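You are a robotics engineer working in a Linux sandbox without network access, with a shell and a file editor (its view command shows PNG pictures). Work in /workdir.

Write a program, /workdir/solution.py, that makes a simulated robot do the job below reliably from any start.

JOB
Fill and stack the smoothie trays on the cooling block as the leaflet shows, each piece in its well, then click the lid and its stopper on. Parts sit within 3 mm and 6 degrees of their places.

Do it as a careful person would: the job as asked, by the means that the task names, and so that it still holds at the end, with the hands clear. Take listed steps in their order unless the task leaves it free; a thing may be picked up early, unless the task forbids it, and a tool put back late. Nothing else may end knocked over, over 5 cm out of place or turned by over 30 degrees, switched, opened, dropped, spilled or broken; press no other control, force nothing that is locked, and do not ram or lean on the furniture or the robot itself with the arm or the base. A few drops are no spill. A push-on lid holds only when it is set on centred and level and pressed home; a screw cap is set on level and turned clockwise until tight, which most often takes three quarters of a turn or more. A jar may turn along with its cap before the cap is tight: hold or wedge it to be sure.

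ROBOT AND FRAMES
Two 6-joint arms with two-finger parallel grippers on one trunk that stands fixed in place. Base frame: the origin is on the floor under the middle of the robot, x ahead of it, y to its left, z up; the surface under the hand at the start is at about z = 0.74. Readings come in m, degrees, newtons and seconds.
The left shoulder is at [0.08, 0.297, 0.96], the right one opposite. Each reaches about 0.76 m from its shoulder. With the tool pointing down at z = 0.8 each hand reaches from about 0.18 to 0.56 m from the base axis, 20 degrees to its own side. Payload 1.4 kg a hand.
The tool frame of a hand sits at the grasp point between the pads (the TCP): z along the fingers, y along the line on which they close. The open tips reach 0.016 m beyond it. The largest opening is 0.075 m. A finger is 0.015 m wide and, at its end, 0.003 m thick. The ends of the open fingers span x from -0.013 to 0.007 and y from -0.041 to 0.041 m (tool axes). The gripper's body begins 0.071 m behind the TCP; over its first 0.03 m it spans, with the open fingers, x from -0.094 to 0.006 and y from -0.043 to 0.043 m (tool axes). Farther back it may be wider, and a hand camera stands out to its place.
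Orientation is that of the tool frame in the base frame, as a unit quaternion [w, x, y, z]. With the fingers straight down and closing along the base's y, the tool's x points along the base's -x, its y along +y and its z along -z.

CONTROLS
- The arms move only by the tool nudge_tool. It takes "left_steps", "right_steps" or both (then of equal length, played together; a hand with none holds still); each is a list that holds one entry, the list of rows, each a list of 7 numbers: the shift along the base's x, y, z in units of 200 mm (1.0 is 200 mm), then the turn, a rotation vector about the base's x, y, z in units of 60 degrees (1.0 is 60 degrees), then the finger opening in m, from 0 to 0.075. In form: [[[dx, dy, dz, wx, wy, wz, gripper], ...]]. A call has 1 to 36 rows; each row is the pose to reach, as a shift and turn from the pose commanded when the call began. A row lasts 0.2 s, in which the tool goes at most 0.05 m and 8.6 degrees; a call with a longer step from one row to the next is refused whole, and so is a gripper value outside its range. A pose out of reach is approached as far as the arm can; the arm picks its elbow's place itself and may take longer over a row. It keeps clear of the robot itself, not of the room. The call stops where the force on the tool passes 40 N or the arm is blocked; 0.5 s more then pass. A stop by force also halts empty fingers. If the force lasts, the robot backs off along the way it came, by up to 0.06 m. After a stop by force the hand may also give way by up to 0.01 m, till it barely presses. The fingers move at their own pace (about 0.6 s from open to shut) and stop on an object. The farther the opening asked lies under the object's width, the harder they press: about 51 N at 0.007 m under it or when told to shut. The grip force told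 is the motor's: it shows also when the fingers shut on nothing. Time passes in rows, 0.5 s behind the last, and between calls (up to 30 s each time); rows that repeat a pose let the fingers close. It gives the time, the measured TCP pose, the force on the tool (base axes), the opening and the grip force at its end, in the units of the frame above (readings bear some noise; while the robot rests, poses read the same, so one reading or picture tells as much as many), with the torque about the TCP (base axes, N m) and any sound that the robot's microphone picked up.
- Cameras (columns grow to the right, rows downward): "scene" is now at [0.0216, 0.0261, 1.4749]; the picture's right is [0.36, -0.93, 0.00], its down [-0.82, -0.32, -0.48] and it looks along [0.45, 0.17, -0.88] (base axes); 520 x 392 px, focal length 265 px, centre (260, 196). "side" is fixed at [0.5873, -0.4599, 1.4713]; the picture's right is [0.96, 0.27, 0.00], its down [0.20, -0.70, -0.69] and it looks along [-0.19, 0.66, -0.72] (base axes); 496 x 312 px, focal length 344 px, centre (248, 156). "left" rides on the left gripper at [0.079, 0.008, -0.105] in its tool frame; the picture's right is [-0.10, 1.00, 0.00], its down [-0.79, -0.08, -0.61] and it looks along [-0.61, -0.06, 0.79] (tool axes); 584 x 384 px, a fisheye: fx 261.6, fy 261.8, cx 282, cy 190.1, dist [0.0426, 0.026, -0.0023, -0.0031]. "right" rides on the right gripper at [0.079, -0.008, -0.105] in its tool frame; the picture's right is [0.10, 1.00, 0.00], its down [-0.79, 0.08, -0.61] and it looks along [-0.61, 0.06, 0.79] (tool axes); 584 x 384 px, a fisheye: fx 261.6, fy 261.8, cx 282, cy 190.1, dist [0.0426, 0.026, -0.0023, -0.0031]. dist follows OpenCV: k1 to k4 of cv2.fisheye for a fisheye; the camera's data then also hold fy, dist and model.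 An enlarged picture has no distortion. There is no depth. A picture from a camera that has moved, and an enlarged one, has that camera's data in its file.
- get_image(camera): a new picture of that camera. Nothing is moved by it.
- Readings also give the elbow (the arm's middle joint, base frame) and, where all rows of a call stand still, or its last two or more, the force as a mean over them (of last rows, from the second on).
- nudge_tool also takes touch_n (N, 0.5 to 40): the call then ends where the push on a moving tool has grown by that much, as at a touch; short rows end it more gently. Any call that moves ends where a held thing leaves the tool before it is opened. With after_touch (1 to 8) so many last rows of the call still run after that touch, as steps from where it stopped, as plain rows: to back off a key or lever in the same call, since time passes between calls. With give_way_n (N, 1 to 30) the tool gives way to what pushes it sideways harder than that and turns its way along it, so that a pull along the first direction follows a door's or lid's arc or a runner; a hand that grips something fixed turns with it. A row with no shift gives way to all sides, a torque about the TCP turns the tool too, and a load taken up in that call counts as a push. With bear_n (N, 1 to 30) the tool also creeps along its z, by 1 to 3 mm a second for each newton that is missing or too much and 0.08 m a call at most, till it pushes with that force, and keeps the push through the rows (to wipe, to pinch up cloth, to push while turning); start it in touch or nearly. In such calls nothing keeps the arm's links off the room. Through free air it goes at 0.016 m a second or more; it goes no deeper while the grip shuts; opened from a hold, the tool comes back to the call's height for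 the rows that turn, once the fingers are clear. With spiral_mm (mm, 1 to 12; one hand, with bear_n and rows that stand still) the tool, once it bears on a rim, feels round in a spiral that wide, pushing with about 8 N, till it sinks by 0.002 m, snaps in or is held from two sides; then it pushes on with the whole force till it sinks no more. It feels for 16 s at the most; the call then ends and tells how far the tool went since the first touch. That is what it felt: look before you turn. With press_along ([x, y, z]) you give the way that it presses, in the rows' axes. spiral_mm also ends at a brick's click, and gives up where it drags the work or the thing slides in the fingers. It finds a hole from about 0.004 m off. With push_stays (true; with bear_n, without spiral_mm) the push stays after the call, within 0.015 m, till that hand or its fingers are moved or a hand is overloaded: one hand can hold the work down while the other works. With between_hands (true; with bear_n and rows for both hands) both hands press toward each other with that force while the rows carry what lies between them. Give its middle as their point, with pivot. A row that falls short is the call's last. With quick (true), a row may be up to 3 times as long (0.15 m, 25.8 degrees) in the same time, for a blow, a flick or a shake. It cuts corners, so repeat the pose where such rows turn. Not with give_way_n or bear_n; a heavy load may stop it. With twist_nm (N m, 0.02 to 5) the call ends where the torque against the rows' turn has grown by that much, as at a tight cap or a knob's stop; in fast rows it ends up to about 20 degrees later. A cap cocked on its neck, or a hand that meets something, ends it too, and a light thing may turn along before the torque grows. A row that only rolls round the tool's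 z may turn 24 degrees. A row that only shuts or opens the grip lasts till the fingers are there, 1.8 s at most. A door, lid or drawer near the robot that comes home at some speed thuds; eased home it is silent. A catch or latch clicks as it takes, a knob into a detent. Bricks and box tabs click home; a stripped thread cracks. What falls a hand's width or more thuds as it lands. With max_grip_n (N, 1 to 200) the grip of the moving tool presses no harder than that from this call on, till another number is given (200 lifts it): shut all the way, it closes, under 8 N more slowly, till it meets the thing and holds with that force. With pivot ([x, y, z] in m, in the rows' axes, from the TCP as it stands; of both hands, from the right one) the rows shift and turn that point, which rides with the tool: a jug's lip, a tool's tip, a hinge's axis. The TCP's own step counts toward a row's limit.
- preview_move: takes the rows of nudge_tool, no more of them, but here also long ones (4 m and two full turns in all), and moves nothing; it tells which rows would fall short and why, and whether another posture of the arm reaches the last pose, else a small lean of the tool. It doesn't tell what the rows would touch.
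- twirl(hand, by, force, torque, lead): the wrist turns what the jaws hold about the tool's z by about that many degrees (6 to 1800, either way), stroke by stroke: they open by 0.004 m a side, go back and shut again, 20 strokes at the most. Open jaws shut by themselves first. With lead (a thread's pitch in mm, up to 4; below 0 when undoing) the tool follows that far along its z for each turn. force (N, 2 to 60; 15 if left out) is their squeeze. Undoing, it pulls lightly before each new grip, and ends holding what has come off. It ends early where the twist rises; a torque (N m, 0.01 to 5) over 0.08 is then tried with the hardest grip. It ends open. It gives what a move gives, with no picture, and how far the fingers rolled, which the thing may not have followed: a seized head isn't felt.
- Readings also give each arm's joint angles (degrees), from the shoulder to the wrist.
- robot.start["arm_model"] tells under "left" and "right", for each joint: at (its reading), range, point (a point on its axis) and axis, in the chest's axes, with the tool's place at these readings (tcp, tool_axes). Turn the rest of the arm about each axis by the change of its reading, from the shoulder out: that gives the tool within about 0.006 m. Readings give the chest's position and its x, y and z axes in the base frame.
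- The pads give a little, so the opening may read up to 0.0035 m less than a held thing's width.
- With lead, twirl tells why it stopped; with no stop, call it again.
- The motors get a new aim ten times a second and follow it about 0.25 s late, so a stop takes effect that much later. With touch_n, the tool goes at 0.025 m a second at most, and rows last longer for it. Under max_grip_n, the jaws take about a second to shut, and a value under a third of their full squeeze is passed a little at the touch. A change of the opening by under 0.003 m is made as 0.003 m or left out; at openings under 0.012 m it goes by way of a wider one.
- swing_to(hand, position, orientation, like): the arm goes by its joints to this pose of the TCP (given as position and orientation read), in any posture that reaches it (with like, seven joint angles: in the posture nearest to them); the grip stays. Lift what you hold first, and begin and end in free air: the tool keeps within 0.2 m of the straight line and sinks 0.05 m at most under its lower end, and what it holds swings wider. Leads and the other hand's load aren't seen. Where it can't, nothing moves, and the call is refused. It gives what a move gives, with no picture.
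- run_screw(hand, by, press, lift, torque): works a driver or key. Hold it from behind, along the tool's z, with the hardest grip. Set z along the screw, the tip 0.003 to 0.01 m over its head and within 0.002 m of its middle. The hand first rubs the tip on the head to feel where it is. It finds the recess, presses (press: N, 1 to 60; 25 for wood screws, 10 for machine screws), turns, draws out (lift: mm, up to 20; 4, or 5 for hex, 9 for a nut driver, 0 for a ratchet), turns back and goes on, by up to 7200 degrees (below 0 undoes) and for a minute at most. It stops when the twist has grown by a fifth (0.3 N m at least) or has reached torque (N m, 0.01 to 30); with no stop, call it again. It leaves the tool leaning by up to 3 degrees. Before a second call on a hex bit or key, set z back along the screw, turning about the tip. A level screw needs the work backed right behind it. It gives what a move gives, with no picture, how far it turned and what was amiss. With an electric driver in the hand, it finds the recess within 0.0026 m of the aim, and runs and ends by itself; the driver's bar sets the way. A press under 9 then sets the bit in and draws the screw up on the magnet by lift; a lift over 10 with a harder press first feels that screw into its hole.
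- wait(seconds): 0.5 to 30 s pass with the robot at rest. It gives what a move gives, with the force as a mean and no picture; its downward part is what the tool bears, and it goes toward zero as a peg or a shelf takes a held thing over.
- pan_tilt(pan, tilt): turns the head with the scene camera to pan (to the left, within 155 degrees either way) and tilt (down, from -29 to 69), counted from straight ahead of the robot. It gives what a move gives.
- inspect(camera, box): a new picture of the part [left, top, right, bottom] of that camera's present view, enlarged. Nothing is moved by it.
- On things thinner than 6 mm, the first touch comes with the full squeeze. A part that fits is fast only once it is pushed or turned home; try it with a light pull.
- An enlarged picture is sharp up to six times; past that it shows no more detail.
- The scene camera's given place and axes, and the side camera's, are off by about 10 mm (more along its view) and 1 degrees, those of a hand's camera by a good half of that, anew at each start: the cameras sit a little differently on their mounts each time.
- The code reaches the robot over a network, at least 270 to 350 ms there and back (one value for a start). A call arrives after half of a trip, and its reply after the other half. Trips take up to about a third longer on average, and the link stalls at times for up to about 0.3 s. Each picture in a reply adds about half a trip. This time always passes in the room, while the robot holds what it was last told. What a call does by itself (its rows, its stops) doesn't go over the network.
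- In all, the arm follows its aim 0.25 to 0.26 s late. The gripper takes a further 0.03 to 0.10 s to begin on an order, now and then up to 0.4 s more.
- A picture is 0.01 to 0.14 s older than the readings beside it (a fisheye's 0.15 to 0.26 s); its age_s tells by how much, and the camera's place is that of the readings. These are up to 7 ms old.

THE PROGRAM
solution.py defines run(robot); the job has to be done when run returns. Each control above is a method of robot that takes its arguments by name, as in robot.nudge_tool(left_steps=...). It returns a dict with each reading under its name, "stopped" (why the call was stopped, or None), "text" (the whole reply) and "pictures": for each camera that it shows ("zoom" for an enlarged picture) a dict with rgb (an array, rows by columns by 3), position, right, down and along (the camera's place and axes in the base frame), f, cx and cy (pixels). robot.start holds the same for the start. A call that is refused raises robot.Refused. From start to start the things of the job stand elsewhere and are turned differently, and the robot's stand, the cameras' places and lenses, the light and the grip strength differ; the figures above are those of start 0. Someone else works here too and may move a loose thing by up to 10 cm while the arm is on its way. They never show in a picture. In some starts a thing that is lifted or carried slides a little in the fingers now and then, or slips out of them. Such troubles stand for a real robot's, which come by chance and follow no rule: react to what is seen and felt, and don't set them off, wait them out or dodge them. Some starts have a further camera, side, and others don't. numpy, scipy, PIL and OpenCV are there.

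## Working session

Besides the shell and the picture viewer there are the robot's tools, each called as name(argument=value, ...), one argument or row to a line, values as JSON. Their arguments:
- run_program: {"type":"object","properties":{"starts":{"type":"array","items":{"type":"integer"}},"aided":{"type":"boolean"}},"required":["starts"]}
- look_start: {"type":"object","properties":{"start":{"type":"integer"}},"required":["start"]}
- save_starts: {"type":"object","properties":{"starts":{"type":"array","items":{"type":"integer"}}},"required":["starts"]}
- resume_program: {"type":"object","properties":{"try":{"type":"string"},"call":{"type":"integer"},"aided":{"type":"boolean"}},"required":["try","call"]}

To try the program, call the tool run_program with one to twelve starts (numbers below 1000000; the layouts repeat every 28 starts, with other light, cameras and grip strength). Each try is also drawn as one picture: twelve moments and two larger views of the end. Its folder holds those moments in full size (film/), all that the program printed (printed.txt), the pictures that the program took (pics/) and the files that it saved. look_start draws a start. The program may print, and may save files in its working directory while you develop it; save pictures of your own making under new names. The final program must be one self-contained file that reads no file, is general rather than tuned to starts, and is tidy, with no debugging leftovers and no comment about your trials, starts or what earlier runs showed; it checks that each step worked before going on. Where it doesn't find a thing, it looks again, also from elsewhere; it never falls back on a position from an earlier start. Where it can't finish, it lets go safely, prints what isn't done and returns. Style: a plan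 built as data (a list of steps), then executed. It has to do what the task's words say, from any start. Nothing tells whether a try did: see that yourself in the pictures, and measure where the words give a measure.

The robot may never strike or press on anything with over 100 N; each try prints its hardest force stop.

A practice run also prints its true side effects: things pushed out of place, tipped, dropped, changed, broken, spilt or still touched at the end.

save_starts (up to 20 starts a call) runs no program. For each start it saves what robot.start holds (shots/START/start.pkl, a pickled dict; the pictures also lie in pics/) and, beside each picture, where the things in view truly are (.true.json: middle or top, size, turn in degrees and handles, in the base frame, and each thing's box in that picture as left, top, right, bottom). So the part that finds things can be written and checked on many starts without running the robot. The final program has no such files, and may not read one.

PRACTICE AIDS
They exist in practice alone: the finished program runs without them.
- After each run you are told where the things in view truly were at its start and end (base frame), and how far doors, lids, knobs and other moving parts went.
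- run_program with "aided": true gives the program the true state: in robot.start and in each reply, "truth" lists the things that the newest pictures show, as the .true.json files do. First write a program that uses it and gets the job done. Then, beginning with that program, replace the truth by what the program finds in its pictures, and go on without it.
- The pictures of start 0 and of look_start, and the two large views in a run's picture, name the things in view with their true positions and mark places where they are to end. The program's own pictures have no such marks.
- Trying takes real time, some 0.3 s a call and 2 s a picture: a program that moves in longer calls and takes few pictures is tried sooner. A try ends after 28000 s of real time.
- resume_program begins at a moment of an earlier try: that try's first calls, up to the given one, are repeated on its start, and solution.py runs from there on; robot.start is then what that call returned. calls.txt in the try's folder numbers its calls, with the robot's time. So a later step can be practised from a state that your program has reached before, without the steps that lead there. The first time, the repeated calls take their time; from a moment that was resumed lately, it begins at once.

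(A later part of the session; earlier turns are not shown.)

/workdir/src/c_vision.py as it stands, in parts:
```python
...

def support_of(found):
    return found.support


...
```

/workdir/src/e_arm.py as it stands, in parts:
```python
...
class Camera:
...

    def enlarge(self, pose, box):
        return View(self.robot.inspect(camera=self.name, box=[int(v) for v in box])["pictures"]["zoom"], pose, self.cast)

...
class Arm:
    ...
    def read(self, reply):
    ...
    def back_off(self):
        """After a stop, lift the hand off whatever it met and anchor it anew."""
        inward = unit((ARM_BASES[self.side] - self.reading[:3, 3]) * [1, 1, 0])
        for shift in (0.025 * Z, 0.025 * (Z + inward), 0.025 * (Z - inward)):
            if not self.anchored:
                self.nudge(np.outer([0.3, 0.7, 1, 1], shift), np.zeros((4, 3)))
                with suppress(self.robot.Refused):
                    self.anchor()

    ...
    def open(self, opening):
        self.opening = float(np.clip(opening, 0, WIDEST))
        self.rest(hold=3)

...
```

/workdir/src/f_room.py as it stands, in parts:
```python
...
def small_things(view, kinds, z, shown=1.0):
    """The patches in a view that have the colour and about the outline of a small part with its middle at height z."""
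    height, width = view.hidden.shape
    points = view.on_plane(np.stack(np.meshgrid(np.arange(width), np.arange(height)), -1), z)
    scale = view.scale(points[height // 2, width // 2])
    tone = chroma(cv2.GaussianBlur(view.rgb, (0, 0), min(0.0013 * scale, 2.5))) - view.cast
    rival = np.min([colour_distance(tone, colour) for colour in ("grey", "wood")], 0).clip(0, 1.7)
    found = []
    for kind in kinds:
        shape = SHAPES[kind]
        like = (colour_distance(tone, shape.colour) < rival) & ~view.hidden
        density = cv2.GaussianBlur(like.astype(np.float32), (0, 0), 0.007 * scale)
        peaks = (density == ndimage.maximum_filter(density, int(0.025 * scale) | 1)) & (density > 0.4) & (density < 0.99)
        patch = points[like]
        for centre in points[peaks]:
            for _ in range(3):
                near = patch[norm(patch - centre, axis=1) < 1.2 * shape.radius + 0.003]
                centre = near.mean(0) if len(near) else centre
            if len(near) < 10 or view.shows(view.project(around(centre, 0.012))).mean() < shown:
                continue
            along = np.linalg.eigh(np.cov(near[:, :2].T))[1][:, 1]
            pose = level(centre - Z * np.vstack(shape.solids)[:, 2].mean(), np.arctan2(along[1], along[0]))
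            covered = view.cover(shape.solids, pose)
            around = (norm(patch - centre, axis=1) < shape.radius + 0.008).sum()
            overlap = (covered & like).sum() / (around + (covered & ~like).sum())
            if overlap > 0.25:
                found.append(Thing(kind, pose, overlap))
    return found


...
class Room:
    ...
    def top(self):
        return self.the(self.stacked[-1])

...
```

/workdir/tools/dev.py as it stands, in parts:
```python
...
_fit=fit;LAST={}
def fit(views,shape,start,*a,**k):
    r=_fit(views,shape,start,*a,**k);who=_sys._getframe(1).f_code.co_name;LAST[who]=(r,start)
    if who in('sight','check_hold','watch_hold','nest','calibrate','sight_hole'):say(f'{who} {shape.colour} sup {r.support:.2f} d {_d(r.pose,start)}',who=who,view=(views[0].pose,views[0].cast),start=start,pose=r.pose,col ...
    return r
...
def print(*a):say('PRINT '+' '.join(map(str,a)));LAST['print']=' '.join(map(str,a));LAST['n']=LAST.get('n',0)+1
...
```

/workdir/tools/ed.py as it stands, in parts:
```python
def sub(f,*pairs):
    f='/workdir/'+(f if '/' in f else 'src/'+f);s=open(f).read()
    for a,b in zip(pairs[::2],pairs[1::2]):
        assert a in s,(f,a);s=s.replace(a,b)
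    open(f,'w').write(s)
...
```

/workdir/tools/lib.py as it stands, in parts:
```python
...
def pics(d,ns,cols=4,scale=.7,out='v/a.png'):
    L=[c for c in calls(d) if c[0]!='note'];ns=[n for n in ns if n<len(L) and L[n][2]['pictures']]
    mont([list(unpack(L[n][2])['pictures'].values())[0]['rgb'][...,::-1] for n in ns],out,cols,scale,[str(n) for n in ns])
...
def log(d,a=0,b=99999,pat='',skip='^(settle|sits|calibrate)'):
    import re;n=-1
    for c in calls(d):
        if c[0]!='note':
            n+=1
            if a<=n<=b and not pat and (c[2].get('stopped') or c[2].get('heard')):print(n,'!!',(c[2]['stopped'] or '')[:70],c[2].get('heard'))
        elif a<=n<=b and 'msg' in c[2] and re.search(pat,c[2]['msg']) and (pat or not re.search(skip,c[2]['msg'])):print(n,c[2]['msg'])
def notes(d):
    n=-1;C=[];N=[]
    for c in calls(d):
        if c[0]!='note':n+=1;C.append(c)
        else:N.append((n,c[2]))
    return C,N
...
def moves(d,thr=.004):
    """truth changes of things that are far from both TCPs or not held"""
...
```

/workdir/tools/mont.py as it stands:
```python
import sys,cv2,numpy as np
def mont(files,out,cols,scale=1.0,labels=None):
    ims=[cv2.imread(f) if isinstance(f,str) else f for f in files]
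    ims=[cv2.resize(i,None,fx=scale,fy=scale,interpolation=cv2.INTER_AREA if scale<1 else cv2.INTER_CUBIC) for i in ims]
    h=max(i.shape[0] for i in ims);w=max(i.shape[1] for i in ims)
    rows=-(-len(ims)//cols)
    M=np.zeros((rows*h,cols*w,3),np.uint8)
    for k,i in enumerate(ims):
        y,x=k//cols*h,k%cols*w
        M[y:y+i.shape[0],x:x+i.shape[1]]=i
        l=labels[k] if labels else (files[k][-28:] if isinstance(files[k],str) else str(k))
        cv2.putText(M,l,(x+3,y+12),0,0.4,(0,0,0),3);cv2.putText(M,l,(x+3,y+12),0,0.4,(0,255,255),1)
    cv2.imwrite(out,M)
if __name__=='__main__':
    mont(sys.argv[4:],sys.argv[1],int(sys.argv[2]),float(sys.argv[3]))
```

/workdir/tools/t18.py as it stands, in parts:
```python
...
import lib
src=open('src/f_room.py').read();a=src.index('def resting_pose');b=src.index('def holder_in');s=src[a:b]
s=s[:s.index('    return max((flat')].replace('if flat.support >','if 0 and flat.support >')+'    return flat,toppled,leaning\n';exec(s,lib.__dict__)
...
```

run_program(
  starts=[119,4,6,9,14,15,16,17],
  aided=true,
)

```text
start 119: the program ran to its end; ended at 31 s after 24 calls; force stops 0; side effects: none; picture: runs/029_start119/film.png
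truly, at the start (base frame, m): cooling block middle [0.534, 0.237, 0.755], turned -83.0 degrees; yellow freezer tray middle [0.616, 0.614, 0.768], turned 155.0 degrees; banana round middle [0.432, -0.087, 0.76], turned 10.0 degrees; banana round middle [0.455, -0.031, 0.76], turned 54.0 degrees; banana round middle [0.432, 0.028, 0.76], turned 11.0 degrees; large date middle [0.361, 0.033, 0.758], turned 25.0 degrees; large date middle [0.641, -0.165, 0.758], turned 102.0 degrees; green freezer tray middle [0.54, 0.432, 0.768], turned 0.0 degrees; banana round middle [0.428, 0.114, 0.76], turned -84.0 degrees; dried apricot middle [0.377, -0.031, 0.758], turned -10.0 degrees; banana round middle [0.376, -0.14, 0.76], turned -16.0 degrees; brazil nut middle [0.557, -0.121, 0.758], turned -97.0 degrees; brazil nut middle [0.319, -0.144, 0.749], turned -60.0 degrees; pink freezer tray middle [0.415, 0.62, 0.768], turned -90.0 degrees; dried apricot middle [0.504, -0.147, 0.758], turned -133.0 degrees; banana round middle [0.5, 0.023, 0.76], turned 89.0 degrees
truly, at the end (base frame, m): cooling block middle [0.534, 0.237, 0.755], turned -83.0 degrees; yellow freezer tray middle [0.616, 0.614, 0.768], turned 155.0 degrees; banana round middle [0.432, -0.087, 0.76], turned 10.0 degrees; banana round middle [0.455, -0.031, 0.76], turned 54.0 degrees; banana round middle [0.432, 0.028, 0.76], turned 11.0 degrees; large date middle [0.361, 0.033, 0.758], turned 25.0 degrees; large date middle [0.641, -0.165, 0.758], turned 102.0 degrees; green freezer tray middle [0.54, 0.432, 0.768], turned 0.0 degrees; banana round middle [0.428, 0.114, 0.76], turned -84.0 degrees; dried apricot middle [0.377, -0.031, 0.758], turned -10.0 degrees; banana round middle [0.376, -0.14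, 0.76], turned -16.0 degrees; brazil nut middle [0.557, -0.121, 0.758], turned -97.0 degrees; brazil nut middle [0.319, -0.144, 0.749], turned -60.0 degrees; pink freezer tray middle [0.415, 0.62, 0.768], turned -90.0 degrees; dried apricot middle [0.504, -0.147, 0.758], turned -133.0 degrees; banana round middle [0.5, 0.023, 0.76], turned 89.0 degrees
cpu 4 prints 1 le "solution.py", line 1852, in carry_out
    worker.get_ready()
    ~

start 4: the program ran to its end; ended at 31 s after 24 calls; force stops 0; side effects: none; picture: runs/029_start4/film.png
truly, at the start (base frame, m): cooling block middle [0.511, 0.139, 0.755], turned -29.0 degrees; yellow freezer tray middle [0.619, 0.513, 0.768], turned 74.0 degrees; banana round middle [0.432, -0.187, 0.76], turned 10.0 degrees; banana round middle [0.429, -0.129, 0.76], turned 13.0 degrees; banana round middle [0.432, -0.072, 0.76], turned 11.0 degrees; large date middle [0.484, -0.13, 0.758], turned -8.0 degrees; large date middle [0.485, -0.073, 0.758], turned 0.0 degrees; green freezer tray middle [0.54, 0.332, 0.768], turned 0.0 degrees; banana round middle [0.432, -0.018, 0.76], turned 11.0 degrees; dried apricot middle [0.377, -0.131, 0.758], turned -10.0 degrees; banana round middle [0.325, -0.254, 0.755], turned -100.0 degrees; brazil nut middle [0.485, -0.24, 0.758], turned -1.0 degrees; brazil nut middle [0.539, -0.249, 0.758], turned 44.0 degrees; pink freezer tray middle [0.377, 0.515, 0.768], turned -99.0 degrees; dried apricot middle [0.355, -0.068, 0.758], turned 161.0 degrees; banana round middle [0.489, -0.182, 0.76], turned -96.0 degrees
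truly, at the end (base frame, m): cooling block middle [0.511, 0.139, 0.755], turned -29.0 degrees; yellow freezer tray middle [0.619, 0.513, 0.768], turned 74.0 degrees; banana round middle [0.432, -0.187, 0.76], turned 10.0 degrees; banana round middle [0.429, -0.129, 0.76], turned 13.0 degrees; banana round middle [0.432, -0.072, 0.76], turned 11.0 degrees; large date middle [0.484, -0.13, 0.758], turned -8.0 degrees; large date middle [0.485, -0.073, 0.758], turned 0.0 degrees; green freezer tray middle [0.54, 0.332, 0.768], turned 0.0 degrees; banana round middle [0.432, -0.018, 0.76], turned 11.0 degrees; dried apricot middle [0.377, -0.131, 0.758], turned -10.0 degrees; banana round middle [0.325, -0.254, 0.755], turned -100.0 degrees; brazil nut middle [0.485, -0.24, 0.758], turned -1.0 degrees; brazil nut middle [0.539, -0.249, 0.758], turned 44.0 degrees; pink freezer tray middle [0.377, 0.515, 0.768], turned -99.0 degrees; dried apricot middle [0.355, -0.068, 0.758], turned 161.0 degrees; banana round middle [0.489, -0.182, 0.76], turned -96.0 degrees
cpu 4 prints 1 le "solution.py", line 1852, in carry_out
    worker.get_ready()
    ~

start 6: the program ran to its end; ended at 31 s after 24 calls; force stops 0; side effects: none; picture: runs/029_start6/film.png
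truly, at the start (base frame, m): cooling block middle [0.339, 0.123, 0.755], turned -170.0 degrees; yellow freezer tray middle [0.453, 0.503, 0.768], turned -90.0 degrees; banana round middle [0.332, -0.187, 0.76], turned 10.0 degrees; banana round middle [0.421, -0.257, 0.76], turned -120.0 degrees; banana round middle [0.332, -0.072, 0.76], turned 11.0 degrees; large date middle [0.278, -0.05, 0.758], turned 160.0 degrees; large date middle [0.38, -0.103, 0.758], turned -79.0 degrees; green freezer tray middle [0.417, 0.315, 0.768], turned 0.0 degrees; banana round middle [0.332, -0.018, 0.76], turned 11.0 degrees; dried apricot middle [0.277, -0.131, 0.758], turned -10.0 degrees; banana round middle [0.276, -0.24, 0.76], turned -16.0 degrees; brazil nut middle [0.332, -0.26, 0.758], turned 116.0 degrees; brazil nut middle [0.386, -0.188, 0.758], turned 1.0 degrees; pink freezer tray middle [0.293, 0.504, 0.768], turned -90.0 degrees; dried apricot middle [0.222, -0.105, 0.751], turned 56.0 degrees; banana round middle [0.276, -0.184, 0.76], turned -11.0 degrees
truly, at the end (base frame, m): cooling block middle [0.339, 0.123, 0.755], turned -170.0 degrees; yellow freezer tray middle [0.453, 0.503, 0.768], turned -90.0 degrees; banana round middle [0.332, -0.187, 0.76], turned 10.0 degrees; banana round middle [0.421, -0.257, 0.76], turned -120.0 degrees; banana round middle [0.332, -0.072, 0.76], turned 11.0 degrees; large date middle [0.278, -0.05, 0.758], turned 160.0 degrees; large date middle [0.38, -0.103, 0.758], turned -79.0 degrees; green freezer tray middle [0.417, 0.315, 0.768], turned 0.0 degrees; banana round middle [0.332, -0.018, 0.76], turned 11.0 degrees; dried apricot middle [0.277, -0.131, 0.758], turned -10.0 degrees; banana round middle [0.276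, -0.24, 0.76], turned -16.0 degrees; brazil nut middle [0.332, -0.26, 0.758], turned 116.0 degrees; brazil nut middle [0.386, -0.188, 0.758], turned 1.0 degrees; pink freezer tray middle [0.293, 0.504, 0.768], turned -90.0 degrees; dried apricot middle [0.222, -0.105, 0.751], turned 56.0 degrees; banana round middle [0.276, -0.184, 0.76], turned -11.0 degrees
cpu 4 prints 1 le "solution.py", line 1852, in carry_out
    worker.get_ready()
    ~

start 9: the program ran to its end; ended at 31 s after 24 calls; force stops 0; side effects: none; picture: runs/029_start9/film.png
truly, at the start (base frame, m): cooling block middle [0.553, 0.241, 0.755], turned -97.0 degrees; yellow freezer tray middle [0.575, 0.62, 0.768], turned -90.0 degrees; banana round middle [0.432, -0.087, 0.76], turned 10.0 degrees; banana round middle [0.429, -0.029, 0.76], turned 13.0 degrees; banana round middle [0.384, 0.131, 0.75], turned -9.0 degrees; large date middle [0.484, -0.03, 0.758], turned -8.0 degrees; large date middle [0.485, 0.027, 0.758], turned 0.0 degrees; green freezer tray middle [0.54, 0.432, 0.768], turned 0.0 degrees; banana round middle [0.432, 0.082, 0.76], turned 11.0 degrees; dried apricot middle [0.409, 0.02, 0.758], turned 174.0 degrees; banana round middle [0.336, -0.143, 0.76], turned -4.0 degrees; brazil nut middle [0.516, -0.141, 0.758], turned -146.0 degrees; brazil nut middle [0.486, -0.088, 0.758], turned 1.0 degrees; pink freezer tray middle [0.415, 0.62, 0.768], turned -90.0 degrees; dried apricot middle [0.345, 0.03, 0.758], turned -142.0 degrees; banana round middle [0.376, -0.084, 0.76], turned -11.0 degrees
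truly, at the end (base frame, m): cooling block middle [0.553, 0.241, 0.755], turned -97.0 degrees; yellow freezer tray middle [0.575, 0.62, 0.768], turned -90.0 degrees; banana round middle [0.432, -0.087, 0.76], turned 10.0 degrees; banana round middle [0.429, -0.029, 0.76], turned 13.0 degrees; banana round middle [0.384, 0.131, 0.75], turned -9.0 degrees; large date middle [0.484, -0.03, 0.758], turned -8.0 degrees; large date middle [0.485, 0.027, 0.758], turned 0.0 degrees; green freezer tray middle [0.54, 0.432, 0.768], turned 0.0 degrees; banana round middle [0.432, 0.082, 0.76], turned 11.0 degrees; dried apricot middle [0.409, 0.02, 0.758], turned 174.0 degrees; banana round middle [0.336, -0.143, 0.76], turned -4.0 degrees; brazil nut middle [0.516, -0.141, 0.758], turned -146.0 degrees; brazil nut middle [0.486, -0.088, 0.758], turned 1.0 degrees; pink freezer tray middle [0.415, 0.62, 0.768], turned -90.0 degrees; dried apricot middle [0.345, 0.03, 0.758], turned -142.0 degrees; banana round middle [0.376, -0.084, 0.76], turned -11.0 degrees
cpu 4 prints 1 le "solution.py", line 1852, in carry_out
    worker.get_ready()
    ~

start 14: the program ran to its end; ended at 31 s after 24 calls; force stops 0; side effects: none; picture: runs/029_start14/film.png
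truly, at the start (base frame, m): cooling block middle [0.534, 0.189, 0.755], turned 160.0 degrees; yellow freezer tray middle [0.575, 0.57, 0.768], turned -90.0 degrees; banana round middle [0.432, -0.137, 0.76], turned 10.0 degrees; banana round middle [0.429, -0.079, 0.76], turned 13.0 degrees; banana round middle [0.432, -0.022, 0.76], turned 11.0 degrees; large date middle [0.524, -0.154, 0.758], turned 4.0 degrees; large date middle [0.485, -0.023, 0.758], turned 0.0 degrees; green freezer tray middle [0.536, 0.399, 0.768], turned -2.0 degrees; banana round middle [0.432, 0.032, 0.76], turned 11.0 degrees; dried apricot middle [0.377, -0.081, 0.758], turned -10.0 degrees; banana round middle [0.323, -0.152, 0.755], turned 174.0 degrees; brazil nut middle [0.519, -0.208, 0.758], turned -69.0 degrees; brazil nut middle [0.437, -0.203, 0.758], turned 155.0 degrees; pink freezer tray middle [0.415, 0.57, 0.768], turned -90.0 degrees; dried apricot middle [0.374, -0.024, 0.758], turned -18.0 degrees; banana round middle [0.376, -0.134, 0.76], turned -11.0 degrees
truly, at the end (base frame, m): cooling block middle [0.534, 0.189, 0.755], turned 160.0 degrees; yellow freezer tray middle [0.575, 0.57, 0.768], turned -90.0 degrees; banana round middle [0.432, -0.137, 0.76], turned 10.0 degrees; banana round middle [0.429, -0.079, 0.76], turned 13.0 degrees; banana round middle [0.432, -0.022, 0.76], turned 11.0 degrees; large date middle [0.524, -0.154, 0.758], turned 4.0 degrees; large date middle [0.485, -0.023, 0.758], turned 0.0 degrees; green freezer tray middle [0.536, 0.399, 0.768], turned -2.0 degrees; banana round middle [0.432, 0.032, 0.76], turned 11.0 degrees; dried apricot middle [0.377, -0.081, 0.758], turned -10.0 degrees; banana round middle [0.323, -0.152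, 0.755], turned 174.0 degrees; brazil nut middle [0.519, -0.208, 0.758], turned -69.0 degrees; brazil nut middle [0.437, -0.203, 0.758], turned 155.0 degrees; pink freezer tray middle [0.415, 0.57, 0.768], turned -90.0 degrees; dried apricot middle [0.374, -0.024, 0.758], turned -18.0 degrees; banana round middle [0.376, -0.134, 0.76], turned -11.0 degrees
cpu 4 prints 1 le "solution.py", line 1852, in carry_out
    worker.get_ready()
    ~

start 15: the program ran to its end; ended at 32 s after 24 calls; force stops 0; side effects: none; picture: runs/029_start15/film.png
truly, at the start (base frame, m): cooling block middle [0.456, 0.102, 0.755], turned -178.0 degrees; yellow freezer tray middle [0.525, 0.47, 0.768], turned -90.0 degrees; banana round middle [0.328, -0.277, 0.76], turned 12.0 degrees; banana round middle [0.348, -0.224, 0.76], turned -8.0 degrees; banana round middle [0.382, -0.121, 0.76], turned 11.0 degrees; large date middle [0.434, -0.18, 0.758], turned -8.0 degrees; large date middle [0.435, -0.123, 0.758], turned 0.0 degrees; green freezer tray middle [0.49, 0.282, 0.768], turned 0.0 degrees; banana round middle [0.383, -0.068, 0.76], turned 11.0 degrees; dried apricot middle [0.271, -0.202, 0.751], turned -16.0 degrees; banana round middle [0.273, -0.267, 0.755], turned -126.0 degrees; brazil nut middle [0.435, -0.29, 0.758], turned -1.0 degrees; brazil nut middle [0.58, -0.313, 0.758], turned 166.0 degrees; pink freezer tray middle [0.356, 0.532, 0.768], turned -72.0 degrees; dried apricot middle [0.324, -0.149, 0.758], turned 96.0 degrees; banana round middle [0.441, -0.238, 0.76], turned 116.0 degrees
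truly, at the end (base frame, m): cooling block middle [0.456, 0.102, 0.755], turned -178.0 degrees; yellow freezer tray middle [0.525, 0.47, 0.768], turned -90.0 degrees; banana round middle [0.328, -0.277, 0.76], turned 12.0 degrees; banana round middle [0.348, -0.224, 0.76], turned -8.0 degrees; banana round middle [0.382, -0.121, 0.76], turned 11.0 degrees; large date middle [0.434, -0.18, 0.758], turned -8.0 degrees; large date middle [0.435, -0.123, 0.758], turned 0.0 degrees; green freezer tray middle [0.49, 0.282, 0.768], turned 0.0 degrees; banana round middle [0.383, -0.068, 0.76], turned 11.0 degrees; dried apricot middle [0.271, -0.202, 0.751], turned -16.0 degrees; banana round middle [0.273, -0.267, 0.755], turned -126.0 degrees; brazil nut middle [0.435, -0.29, 0.758], turned -1.0 degrees; brazil nut middle [0.58, -0.313, 0.758], turned 166.0 degrees; pink freezer tray middle [0.356, 0.532, 0.768], turned -72.0 degrees; dried apricot middle [0.324, -0.149, 0.758], turned 96.0 degrees; banana round middle [0.441, -0.238, 0.76], turned 116.0 degrees
cpu 4 prints 1 le "solution.py", line 1852, in carry_out
    worker.get_ready()
    ~

start 16: the program ran to its end; ended at 30 s after 24 calls; force stops 0; side effects: none; picture: runs/029_start16/film.png
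truly, at the start (base frame, m): cooling block middle [0.347, 0.09, 0.755], turned 18.0 degrees; yellow freezer tray middle [0.523, 0.47, 0.768], turned -14.0 degrees; banana round middle [0.332, -0.237, 0.76], turned 10.0 degrees; banana round middle [0.329, -0.179, 0.76], turned 13.0 degrees; banana round middle [0.332, -0.122, 0.76], turned 11.0 degrees; large date middle [0.384, -0.18, 0.758], turned -8.0 degrees; large date middle [0.385, -0.123, 0.758], turned 0.0 degrees; green freezer tray middle [0.44, 0.282, 0.768], turned 0.0 degrees; banana round middle [0.332, -0.068, 0.76], turned 11.0 degrees; dried apricot middle [0.277, -0.181, 0.758], turned -10.0 degrees; banana round middle [0.276, -0.29, 0.76], turned -16.0 degrees; brazil nut middle [0.385, -0.29, 0.758], turned -1.0 degrees; brazil nut middle [0.386, -0.238, 0.758], turned 1.0 degrees; pink freezer tray middle [0.315, 0.47, 0.768], turned -90.0 degrees; dried apricot middle [0.274, -0.124, 0.758], turned -18.0 degrees; banana round middle [0.276, -0.234, 0.76], turned -11.0 degrees
truly, at the end (base frame, m): cooling block middle [0.347, 0.09, 0.755], turned 18.0 degrees; yellow freezer tray middle [0.523, 0.47, 0.768], turned -14.0 degrees; banana round middle [0.332, -0.237, 0.76], turned 10.0 degrees; banana round middle [0.329, -0.179, 0.76], turned 13.0 degrees; banana round middle [0.332, -0.122, 0.76], turned 11.0 degrees; large date middle [0.384, -0.18, 0.758], turned -8.0 degrees; large date middle [0.385, -0.123, 0.758], turned 0.0 degrees; green freezer tray middle [0.44, 0.282, 0.768], turned 0.0 degrees; banana round middle [0.332, -0.068, 0.76], turned 11.0 degrees; dried apricot middle [0.277, -0.181, 0.758], turned -10.0 degrees; banana round middle [0.276, -0.29, 0.76],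 turned -16.0 degrees; brazil nut middle [0.385, -0.29, 0.758], turned -1.0 degrees; brazil nut middle [0.386, -0.238, 0.758], turned 1.0 degrees; pink freezer tray middle [0.315, 0.47, 0.768], turned -90.0 degrees; dried apricot middle [0.274, -0.124, 0.758], turned -18.0 degrees; banana round middle [0.276, -0.234, 0.76], turned -11.0 degrees
cpu 4 prints 1 le "solution.py", line 1852, in carry_out
    worker.get_ready()
    ~

start 17: the program ran to its end; ended at 30 s after 24 calls; force stops 0; side effects: none; picture: runs/029_start17/film.png
truly, at the start (base frame, m): cooling block middle [0.431, 0.138, 0.755], turned -78.0 degrees; yellow freezer tray middle [0.484, 0.522, 0.768], turned -2.0 degrees; banana round middle [0.332, -0.187, 0.76], turned 10.0 degrees; banana round middle [0.437, -0.254, 0.76], turned 15.0 degrees; banana round middle [0.332, -0.072, 0.76], turned 11.0 degrees; large date middle [0.384, -0.13, 0.758], turned -8.0 degrees; large date middle [0.385, -0.073, 0.758], turned 0.0 degrees; green freezer tray middle [0.421, 0.34, 0.768], turned -3.0 degrees; banana round middle [0.332, -0.018, 0.76], turned 11.0 degrees; dried apricot middle [0.277, -0.131, 0.758], turned -10.0 degrees; banana round middle [0.276, -0.24, 0.76], turned -16.0 degrees; brazil nut middle [0.392, -0.251, 0.758], turned -95.0 degrees; brazil nut middle [0.386, -0.188, 0.758], turned 1.0 degrees; pink freezer tray middle [0.306, 0.534, 0.768], turned -93.0 degrees; dried apricot middle [0.274, -0.074, 0.758], turned -18.0 degrees; banana round middle [0.276, -0.184, 0.76], turned -11.0 degrees
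truly, at the end (base frame, m): cooling block middle [0.431, 0.138, 0.755], turned -78.0 degrees; yellow freezer tray middle [0.484, 0.522, 0.768], turned -2.0 degrees; banana round middle [0.332, -0.187, 0.76], turned 10.0 degrees; banana round middle [0.437, -0.254, 0.76], turned 15.0 degrees; banana round middle [0.332, -0.072, 0.76], turned 11.0 degrees; large date middle [0.384, -0.13, 0.758], turned -8.0 degrees; large date middle [0.385, -0.073, 0.758], turned 0.0 degrees; green freezer tray middle [0.421, 0.34, 0.768], turned -3.0 degrees; banana round middle [0.332, -0.018, 0.76], turned 11.0 degrees; dried apricot middle [0.277, -0.131, 0.758], turned -10.0 degrees; banana round middle [0.276, -0.24, 0.76], turned -16.0 degrees; brazil nut middle [0.392, -0.251, 0.758], turned -95.0 degrees; brazil nut middle [0.386, -0.188, 0.758], turned 1.0 degrees; pink freezer tray middle [0.306, 0.534, 0.768], turned -93.0 degrees; dried apricot middle [0.274, -0.074, 0.758], turned -18.0 degrees; banana round middle [0.276, -0.184, 0.76], turned -11.0 degrees
cpu 4 prints 1 le "solution.py", line 1852, in carry_out
    worker.get_ready()
    ~
```

```bash
cd /workdir && tools/r tools/grade.py 029_start4 | tail -8; cat > tools/lint.py <<'E'
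"""names that shadow a global function/constant inside a function, and undefined globals"""
import symtable,builtins,glob
src='\n'.join(open(f).read() for f in sorted(glob.glob('/workdir/src/[a-z]_*.py')));top=symtable.symtable(src,'s','exec');G={s.get_name() for s in top.get_symbols() if s.is_assigned() or s.is_imported()};used=set(s.get_name() for s in top.get_symbols() if s.is_referenced())
def walk(t):
    for c in t.get_children():
        for s in c.get_symbols():
            n=s.get_name()
            if s.is_global():used.add(n)
            if c.get_type()=='function' and s.is_local() and n in G and (f'\ndef {n}(' in src or n.isupper()):print('shadow',c.get_name(),n)
            if s.is_global() and n not in G and not hasattr(builtins,n):print('undefined',c.get_name(),n)
        walk(c)
walk(top);print('unused',G-used-{'run'})
E
tools/r tools/lint.py
```

```text
029_start4 calls 25 t 21 snaps 0 thuds []
    24 ngs(view, SMALL, BOARD_Z + 0.008), hidden
                         ~~~~~~~~~~~~^^^^^^^^^^^^^^^^^^^^^^^^^^^^^^
  File "solution.py", line 915, in small_things
    if len(near) < 10 or view.shows(view.project(around(centre, 0.012))).mean() < shown:
                                                 ^^^^^^
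UnboundLocalError: cannot access local variable 'around' where it is not associated with a value

shadow fit freedom
shadow enlarge box
shadow back_off inward
shadow small_things around
undefined top self
unused {'SIDE'}
```

```bash
cd /workdir; tools/r <<'E'
from ed import *
sub('f_room.py','around = (norm(patch','nearby = (norm(patch','/ (around + (covered','/ (nearby + (covered')
sub('e_arm.py','def enlarge(self, pose, box):','def enlarge(self, pose, window):','for v in box]','for v in window]','inward = unit','homeward = unit','Z + inward','Z + homeward','Z - inward','Z - homeward')
s=open('src/c_vision.py').read();a=s.index('def fit(');b=s.index('def support_of');open('src/c_vision.py','w').write(s[:a]+s[a:b].replace('freedom','spread')+s[b:])
E
tools/r tools/lint.py; tools/r tools/build.py tools/rec.py tools/dev.py
```

```text
undefined top self
unused {'SIDE'}
```

run_program(
  starts=[119,4],
  aided=true,
)

```text
start 119: the program ran to its end; ended at 2378 s after 1222 calls; force stops 0; side effects: none; picture: runs/030_start119/film.png
truly, at the start (base frame, m): cooling block middle [0.534, 0.237, 0.755], turned -83.0 degrees; yellow freezer tray middle [0.616, 0.614, 0.768], turned 155.0 degrees; banana round middle [0.432, -0.087, 0.76], turned 10.0 degrees; banana round middle [0.455, -0.031, 0.76], turned 54.0 degrees; banana round middle [0.432, 0.028, 0.76], turned 11.0 degrees; large date middle [0.361, 0.033, 0.758], turned 25.0 degrees; large date middle [0.641, -0.165, 0.758], turned 102.0 degrees; green freezer tray middle [0.54, 0.432, 0.768], turned 0.0 degrees; banana round middle [0.428, 0.114, 0.76], turned -84.0 degrees; dried apricot middle [0.377, -0.031, 0.758], turned -10.0 degrees; banana round middle [0.376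, -0.14, 0.76], turned -16.0 degrees; brazil nut middle [0.557, -0.121, 0.758], turned -97.0 degrees; brazil nut middle [0.319, -0.144, 0.749], turned -60.0 degrees; pink freezer tray middle [0.415, 0.62, 0.768], turned -90.0 degrees; dried apricot middle [0.504, -0.147, 0.758], turned -133.0 degrees; banana round middle [0.5, 0.023, 0.76], turned 89.0 degrees
truly, at the end (base frame, m): cooling block middle [0.533, 0.237, 0.755], turned -83.0 degrees; yellow freezer tray middle [0.533, 0.238, 0.783], turned 97.0 degrees; banana round middle [0.511, 0.183, 0.813], turned 43.0 degrees; banana round middle [0.555, 0.293, 0.813], turned 104.0 degrees; banana round middle [0.554, 0.294, 0.782], turned 56.0 degrees; large date middle [0.567, 0.191, 0.78], turned 97.0 degrees; large date middle [0.569, 0.192, 0.842], turned -84.0 degrees; green freezer tray middle [0.534, 0.239, 0.814], turned -83.0 degrees; banana round middle [0.532, 0.239, 0.782], turned 163.0 degrees; dried apricot middle [0.513, 0.185, 0.842], turned 115.0 degrees; banana round middle [0.534, 0.239, 0.844], turned 20.0 degrees; brazil nut middle [0.567, 0.191, 0.811], turned 97.0 degrees; brazil nut middle [0.495, 0.285, 0.811], turned -83.0 degrees; pink freezer tray middle [0.534, 0.24, 0.845], turned -83.0 degrees; dried apricot middle [0.555, 0.293, 0.842], turned -66.0 degrees; banana round middle [0.513, 0.181, 0.782], turned 102.0 degrees
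cpu 84 prints 23 Not done: stopper on the lid

start 4: the program ran to its end; ended at 1618 s after 830 calls; force stops 0; side effects: none; picture: runs/030_start4/film.png
truly, at the start (base frame, m): cooling block middle [0.511, 0.139, 0.755], turned -29.0 degrees; yellow freezer tray middle [0.619, 0.513, 0.768], turned 74.0 degrees; banana round middle [0.432, -0.187, 0.76], turned 10.0 degrees; banana round middle [0.429, -0.129, 0.76], turned 13.0 degrees; banana round middle [0.432, -0.072, 0.76], turned 11.0 degrees; large date middle [0.484, -0.13, 0.758], turned -8.0 degrees; large date middle [0.485, -0.073, 0.758], turned 0.0 degrees; green freezer tray middle [0.54, 0.332, 0.768], turned 0.0 degrees; banana round middle [0.432, -0.018, 0.76], turned 11.0 degrees; dried apricot middle [0.377, -0.131, 0.758], turned -10.0 degrees; banana round middle [0.325, -0.254, 0.755], turned -100.0 degrees; brazil nut middle [0.485, -0.24, 0.758], turned -1.0 degrees; brazil nut middle [0.539, -0.249, 0.758], turned 44.0 degrees; pink freezer tray middle [0.377, 0.515, 0.768], turned -99.0 degrees; dried apricot middle [0.355, -0.068, 0.758], turned 161.0 degrees; banana round middle [0.489, -0.182, 0.76], turned -96.0 degrees
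truly, at the end (base frame, m): cooling block middle [0.511, 0.14, 0.755], turned -29.0 degrees; yellow freezer tray middle [0.511, 0.14, 0.783], turned -29.0 degrees; banana round middle [0.479, 0.191, 0.813], turned 33.0 degrees; banana round middle [0.542, 0.092, 0.782], turned -16.0 degrees; banana round middle [0.479, 0.19, 0.782], turned 110.0 degrees; large date middle [0.452, 0.141, 0.842], turned 151.0 degrees; large date middle [0.567, 0.141, 0.78], turned -29.0 degrees; green freezer tray middle [0.51, 0.141, 0.814], turned -30.0 degrees; banana round middle [0.511, 0.14, 0.782], turned 38.0 degrees; dried apricot middle [0.479, 0.19, 0.842], turned 31.0 degrees; banana round middle [0.541, 0.093, 0.813], turned 67.0 degrees; brazil nut middle [0.568, 0.142, 0.811], turned 150.0 degrees; brazil nut middle [0.452, 0.141, 0.811], turned 150.0 degrees; pink freezer tray middle [0.51, 0.141, 0.845], turned 150.0 degrees; dried apricot middle [0.51, 0.142, 0.811], turned -171.0 degrees; banana round middle [0.51, 0.141, 0.844], turned -26.0 degrees
cpu 52 prints 16 Not done: lid on the pink tray; stopper on the lid
```

```bash
cd /workdir; tools/r tools/grade.py 030; tools/r tools/t17.py 030
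```

```text
030_start4 calls 831 t 1581 snaps 0 thuds [] | true 12 off 0.9/1.8 yaw 1 tilt 0 | +0+0+0 -1+1-0 +0+0+0 | seen 2.0mm 3.3deg
    92 date yellow (long 1): no steady grasp was found for date
    774 lid on pink: no lid is within reach ,778 ,782 ,786 ,790 ,794 ,798 ,802 ,806 ,810 ,814 ,818 ,822 ,826
    830 Not done: lid on pink; stopper on lid
030_start119 calls 1215 t 2352 snaps 1 thuds [] | true 12 off 1.7/4.1 yaw 1 tilt 0 | +0+1+0 +1+1-0 +0+1+0 | seen 2.7mm 7.7deg
    372 nut green (long 2): right arm did not get there: out of reach ,389 ,406 ,423 ,441 ,459
    940 apricot pink (round 1): fingers did not close on apricot
    1071 lid on pink: (left hand): arm was blocked
    1119 stopper on lid: fingers did not close on stopper ,1140
    1150 stopper on lid: no stopper is within reach
    1169 stopper on lid: fingers did not close on stopper
    1174 stopper on lid: no stopper is within reach ,1178 ,1182 ,1186 ,1190 ,1194 ,1198 ,1202 ,1206 ,1210
    1214 Not done: stopper on lid
start119 359 nut  w 0.02 lean 2 skew 2 tilt 0.7 calls 0 off [-0.1 -0.2  3.6] open [ 1.3 -0.5 -0.2] final [-1. -2.]
start119 635 banana  w 0.031 lean 23 skew -0 tilt 0.2 calls 2 off [0.1 0.4 2.3] open [0.4 1.  0.1] final [2.4 0.7]
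start119 740 date  w 0.02 lean 1 skew 1 tilt 0.3 calls 6 off [-0.5 -0.8  2.8] open [ 0.4 -0.1  0.2] final [-0.8 -2.8]
start119 918 apricot  w 0.031 lean 26 skew 1 tilt 0.9 calls 3 off [-0.1 -0.6  4.9] open [-0.5 -1.6  0. ] final [-0.8 -3. ]
start4 151 date  w 0.04 lean 13 skew -1 tilt 0.9 calls 0 off [0.  0.5 2.9] open [ 0.5 -0.3 -0.2] final [ 2.2 -0.1]
final(2) off(3) open(3) resid(2) resid-open(2) calls
banana 12 [ 0.2  0.3  0.1  0.1  2.9  0.   0.7 -0.   0.1  0.1  0.1 -0.5  2.3] 
         [1.  0.8 0.4 0.5 0.7 0.4 0.5 0.1 0.9 0.4 1.  0.6 2.4]
apricot 6 [-0.1 -0.4  0.1  0.2  4.1  0.2 -0.2 -0.1 -0.2 -0.5 -0.4 -0.4  1.2] 
         [0.9 1.4 0.2 0.4 1.  0.4 0.7 0.2 0.9 1.  0.9 0.8 1.1]
date 8 [ 0.3 -0.3 -0.3 -0.2  2.8  0.1  0.1  0.1  0.6 -0.2  0.5 -0.2  2.4] 
         [1.  1.2 0.3 0.5 0.6 0.4 0.3 0.1 0.7 0.9 0.7 0.9 2.2]
nut 4 [ 0.3  0.1 -0.2  0.4  3.1  0.3 -0.1 -0.   0.4 -0.2  0.2 -0.2  0.8] 
         [0.9 1.3 0.3 0.3 0.7 0.6 0.5 0.1 1.  1.  1.6 1.  1.3]
```

```bash
cd /workdir && tools/r <<'E'
from lib import *
log('030_start4',76,92,pat='choose|resting|PRINT');log('030_start4',760,775,pat='choose|sight |PRINT')
d='030_start119';log(d,366,392,pat='choose|resting|PRINT|approach');log(d,1040,1170,pat='choose|resting|PRINT|approach|shut|push|press|nested|carried|lowered')
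print(moves(d)[-8:])
C,N=notes(d);ns=[n for n,k in N if k.get('who')=='resting' and n>1075];print(ns);pics(d,ns[:8],4,.5)
E
```

```text
83 choose left date at [335.9 20.3 753.0] yaw -167 tilt 0.0 cost 3.7 w 0.02 lean 23 direct True
86 resting date sup 0.70 [337.8 20.1 748.8] yaw -167 tilt 0.1 floors [0.740 0.750]
88 resting date sup 0.77 [337.1 21.2 750.0] yaw -167 tilt 10.0 floors [0.740 0.750]
90 resting date sup 0.71 [336.8 20.1 748.6] yaw -167 tilt 0.1 floors [0.740 0.750]
92 resting date sup 0.77 [336.7 20.7 750.5] yaw -167 tilt 9.4 floors [0.740 0.750]
92 PRINT date in the yellow tray (long 1): no steady grasp was found for the date
760 sight pink sup 0.41 d [0.3 0.8 0.3 -0.2 -0.0 0.3]
764 sight pink sup 0.36 d [0.6 -0.2 0.6 0.1 0.1 0.1]
774 PRINT lid on the pink tray: no lid is within reach
368 choose right nut at [325.3 -142.4 753.0] yaw 125 tilt 0.0 cost 8.6 w 0.02 lean 8 direct False
371 resting nut sup 0.78 [326.0 -143.6 749.1] yaw -59 tilt 73.6 floors [0.740 0.750]
372 PRINT nut in the green tray (long 2): the right arm did not get there: out of reach
382 choose right nut at [325.3 -142.4 753.0] yaw 125 tilt 0.0 cost 10.6 w 0.02 lean 8 direct False
386 resting nut sup 0.81 [325.2 -141.6 749.8] yaw -59 tilt 74.3 floors [0.740 0.750]
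388 resting nut sup 0.73 [324.0 -143.7 752.6] yaw -59 tilt 71.3 floors [0.740 0.750]
388 approach right nut at [324.0 -143.7 752.6] yaw -59 tilt 71.3 cost 12.9 w 0.04 lean 34 direct False
389 PRINT nut in the green tray (long 2): the right arm did not get there: out of reach
1048 shut gap 37.0 force 40.6
1051 carried to [544.3 236.2 866.6] yaw 97 tilt 0.1 lean 38
1056 lowered h 10.0 miss 2.0 off [-1.9 0.4 9.5 0.0 -0.3 0.1]
1062 lowered h -1.0 miss 2.2 off [-2.4 -0.6 -0.1 -0.1 -1.4 -0.0]
1063 lowered h -1.0 miss 3.2 off [-0.2 -3.4 -1.4 -0.0 -0.8 -0.3]
1064 push [-1.8 1.4 0.0] moved [-0.5 0.4 -0.0 0.1 0.1 0.1]
1065 push [-1.1 0.9 -6.0] moved [-1.7 1.1 -2.4 1.0 3.2 -0.0]
1066 push [-0.0 -0.0 -8.0] moved [-0.3 -0.8 -1.1 0.0 0.2 -0.1]
1067 push [-0.0 -0.0 -14.0] moved [-1.7 0.5 -1.7 0.2 0.8 0.1]
1068 push [-0.0 -0.0 -20.0] moved [-1.3 0.1 -2.3 0.0 0.4 -0.0]
1069 push [-0.0 -0.0 -26.0] moved [-3.5 -0.4 -7.0 0.1 1.3 -0.1]
1070 push [-0.0 -0.0 -32.0] moved [-0.9 0.1 -2.5 0.0 0.4 -0.0]
1071 PRINT lid on the pink tray: the left arm did not get there: stopped in row 8 (left hand): the arm was blocked; the commanded pose is now the measured one
1078 carried to [542.2 237.4 866.7] yaw 97 tilt 0.1 lean 38
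1083 lowered h 10.0 miss 1.9 off [-0.3 1.5 10.9 0.5 1.6 0.1]
1089 lowered h -1.0 miss 1.2 off [0.9 0.8 -0.8 0.4 0.6 0.0]
1090 lowered h -1.0 miss 2.5 off [-1.8 -1.6 -0.6 0.5 0.4 -0.0]
1091 push [1.4 1.8 0.0] moved [2.1 3.1 1.8 0.6 -0.5 0.2]
1092 push [0.9 1.1 -6.0] moved [1.5 3.5 -5.4 1.1 -2.1 -0.1]
1093 push [-0.0 -0.0 -8.0] moved [-2.7 -2.1 -2.3 0.1 0.3 -0.4]
1094 push [-0.0 -0.0 -14.0] moved [-2.0 0.2 -1.5 0.0 0.4 -0.0]
1095 push [-0.0 -0.0 -20.0] moved [-2.4 0.2 -3.8 0.0 0.4 -0.0]
1096 push [0.0 0.0 0.0] moved [6.0 -1.4 6.7 -0.1 -1.4 -0.1]
1096 press True calls 4
1101 nested True lid d [3.4 1.6 -0.8 -0.1 -0.1 -0.5]
1104 choose right stopper at [673.1 -108.7 751.3] yaw 169 tilt 0.0 cost 12.9 w 0.014 lean 38 direct False
1107 resting stopper sup 0.74 [667.6 -109.7 754.0] yaw 172 tilt 0.1 floors [0.740 0.750]
1107 approach right stopper at [667.6 -109.7 754.0] yaw 172 tilt 0.1 cost 12.8 w 0.014 lean 37 direct False
1117 shut gap 20.4 force 40.9
1119 PRINT stopper on the lid: the fingers did not close on the stopper
1124 choose right stopper at [685.7 -106.8 751.3] yaw 173 tilt 0.0 cost 16.2 w 0.014 lean 38 direct False
1127 resting stopper sup 0.61 [688.2 -108.9 750.6] yaw 89 tilt 108.2 floors [0.740 0.750]
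1127 choose right stopper at [688.2 -108.9 750.6] yaw 89 tilt 108.2 cost 26.2 w 0.014 lean 42 direct False
1129 resting stopper sup 0.59 [686.9 -107.2 751.1] yaw 82 tilt 108.7 floors [0.740 0.750]
1129 choose right stopper at [686.9 -107.2 751.1] yaw 82 tilt 108.7 cost 45.0 w 0.014 lean 43 direct False
1131 resting stopper sup 0.57 [686.1 -107.9 752.1] yaw 75 tilt 111.0 floors [0.740 0.750]
1131 approach right stopper at [686.1 -107.9 752.1] yaw 75 tilt 111.0 cost 40.9 w 0.014 lean 40 direct False
1138 shut gap 19.7 force 39.6
1140 PRINT stopper on the lid: the fingers did not close on the stopper
1145 choose right stopper at [688.2 -105.3 751.3] yaw 174 tilt 0.0 cost 17.8 w 0.014 lean 38 direct False
1148 resting stopper sup 0.76 [693.2 -106.9 751.0] yaw 90 tilt 108.5 floors [0.740 0.750]
1148 choose right stopper at [693.2 -106.9 751.0] yaw 90 tilt 108.5 cost 31.7 w 0.014 lean 42 direct False
1150 resting stopper sup 0.75 [691.9 -105.1 751.2] yaw 91 tilt 110.0 floors [0.740 0.750]
1150 PRINT stopper on the lid: no stopper is within reach
1155 choose right stopper at [688.2 -105.2 751.3] yaw 174 tilt 0.0 cost 21.3 w 0.014 lean 38 direct False
1158 resting stopper sup 0.75 [692.2 -106.7 751.1] yaw 90 tilt 108.5 floors [0.740 0.750]
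1160 resting stopper sup 0.68 [694.9 -105.4 749.5] yaw -91 tilt 44.5 floors [0.740 0.750]
1162 resting stopper sup 0.61 [691.9 -106.9 749.5] yaw -95 tilt 41.3 floors [0.740 0.750]
1162 approach right stopper at [691.9 -106.9 749.5] yaw -95 tilt 41.3 cost 17.6 w 0.014 lean 41 direct False
1167 shut gap 0.0 force 5.4
1169 PRINT stopper on the lid: the fingers did not close on the stopper
['598 t=1157 banana round [0.552, 0.294, 0.817]->[0.552, 0.293, 0.813] tilt 0', '840 t=1651 large date [0.566, 0.193, 0.847]->[0.565, 0.193, 0.842] tilt 0', '867 t=1708 banana round [0.527, 0.24, 0.882]->[0.528, 0.238, 0.858] tilt 1', '919 t=1804 large date [0.566, 0.193, 0.842]->[0.566, 0.188, 0.842] tilt 0', '919 t=1804 dried apricot [0.51, 0.184, 0.846]->[0.514, 0.181, 0.842] tilt 0', '919 t=1804 banana round [0.531, 0.239, 0.844]->[0.531, 0.235, 0.844] tilt 0', '919 t=1804 pink freezer tray [0.531, 0.239, 0.845]->[0.531, 0.235, 0.845] tilt 0', '1028 t=2024 dried apricot [0.553, 0.291, 0.847]->[0.553, 0.291, 0.842] tilt 0']
[1107, 1127, 1129, 1131, 1148, 1150, 1158, 1160, 1162]
```

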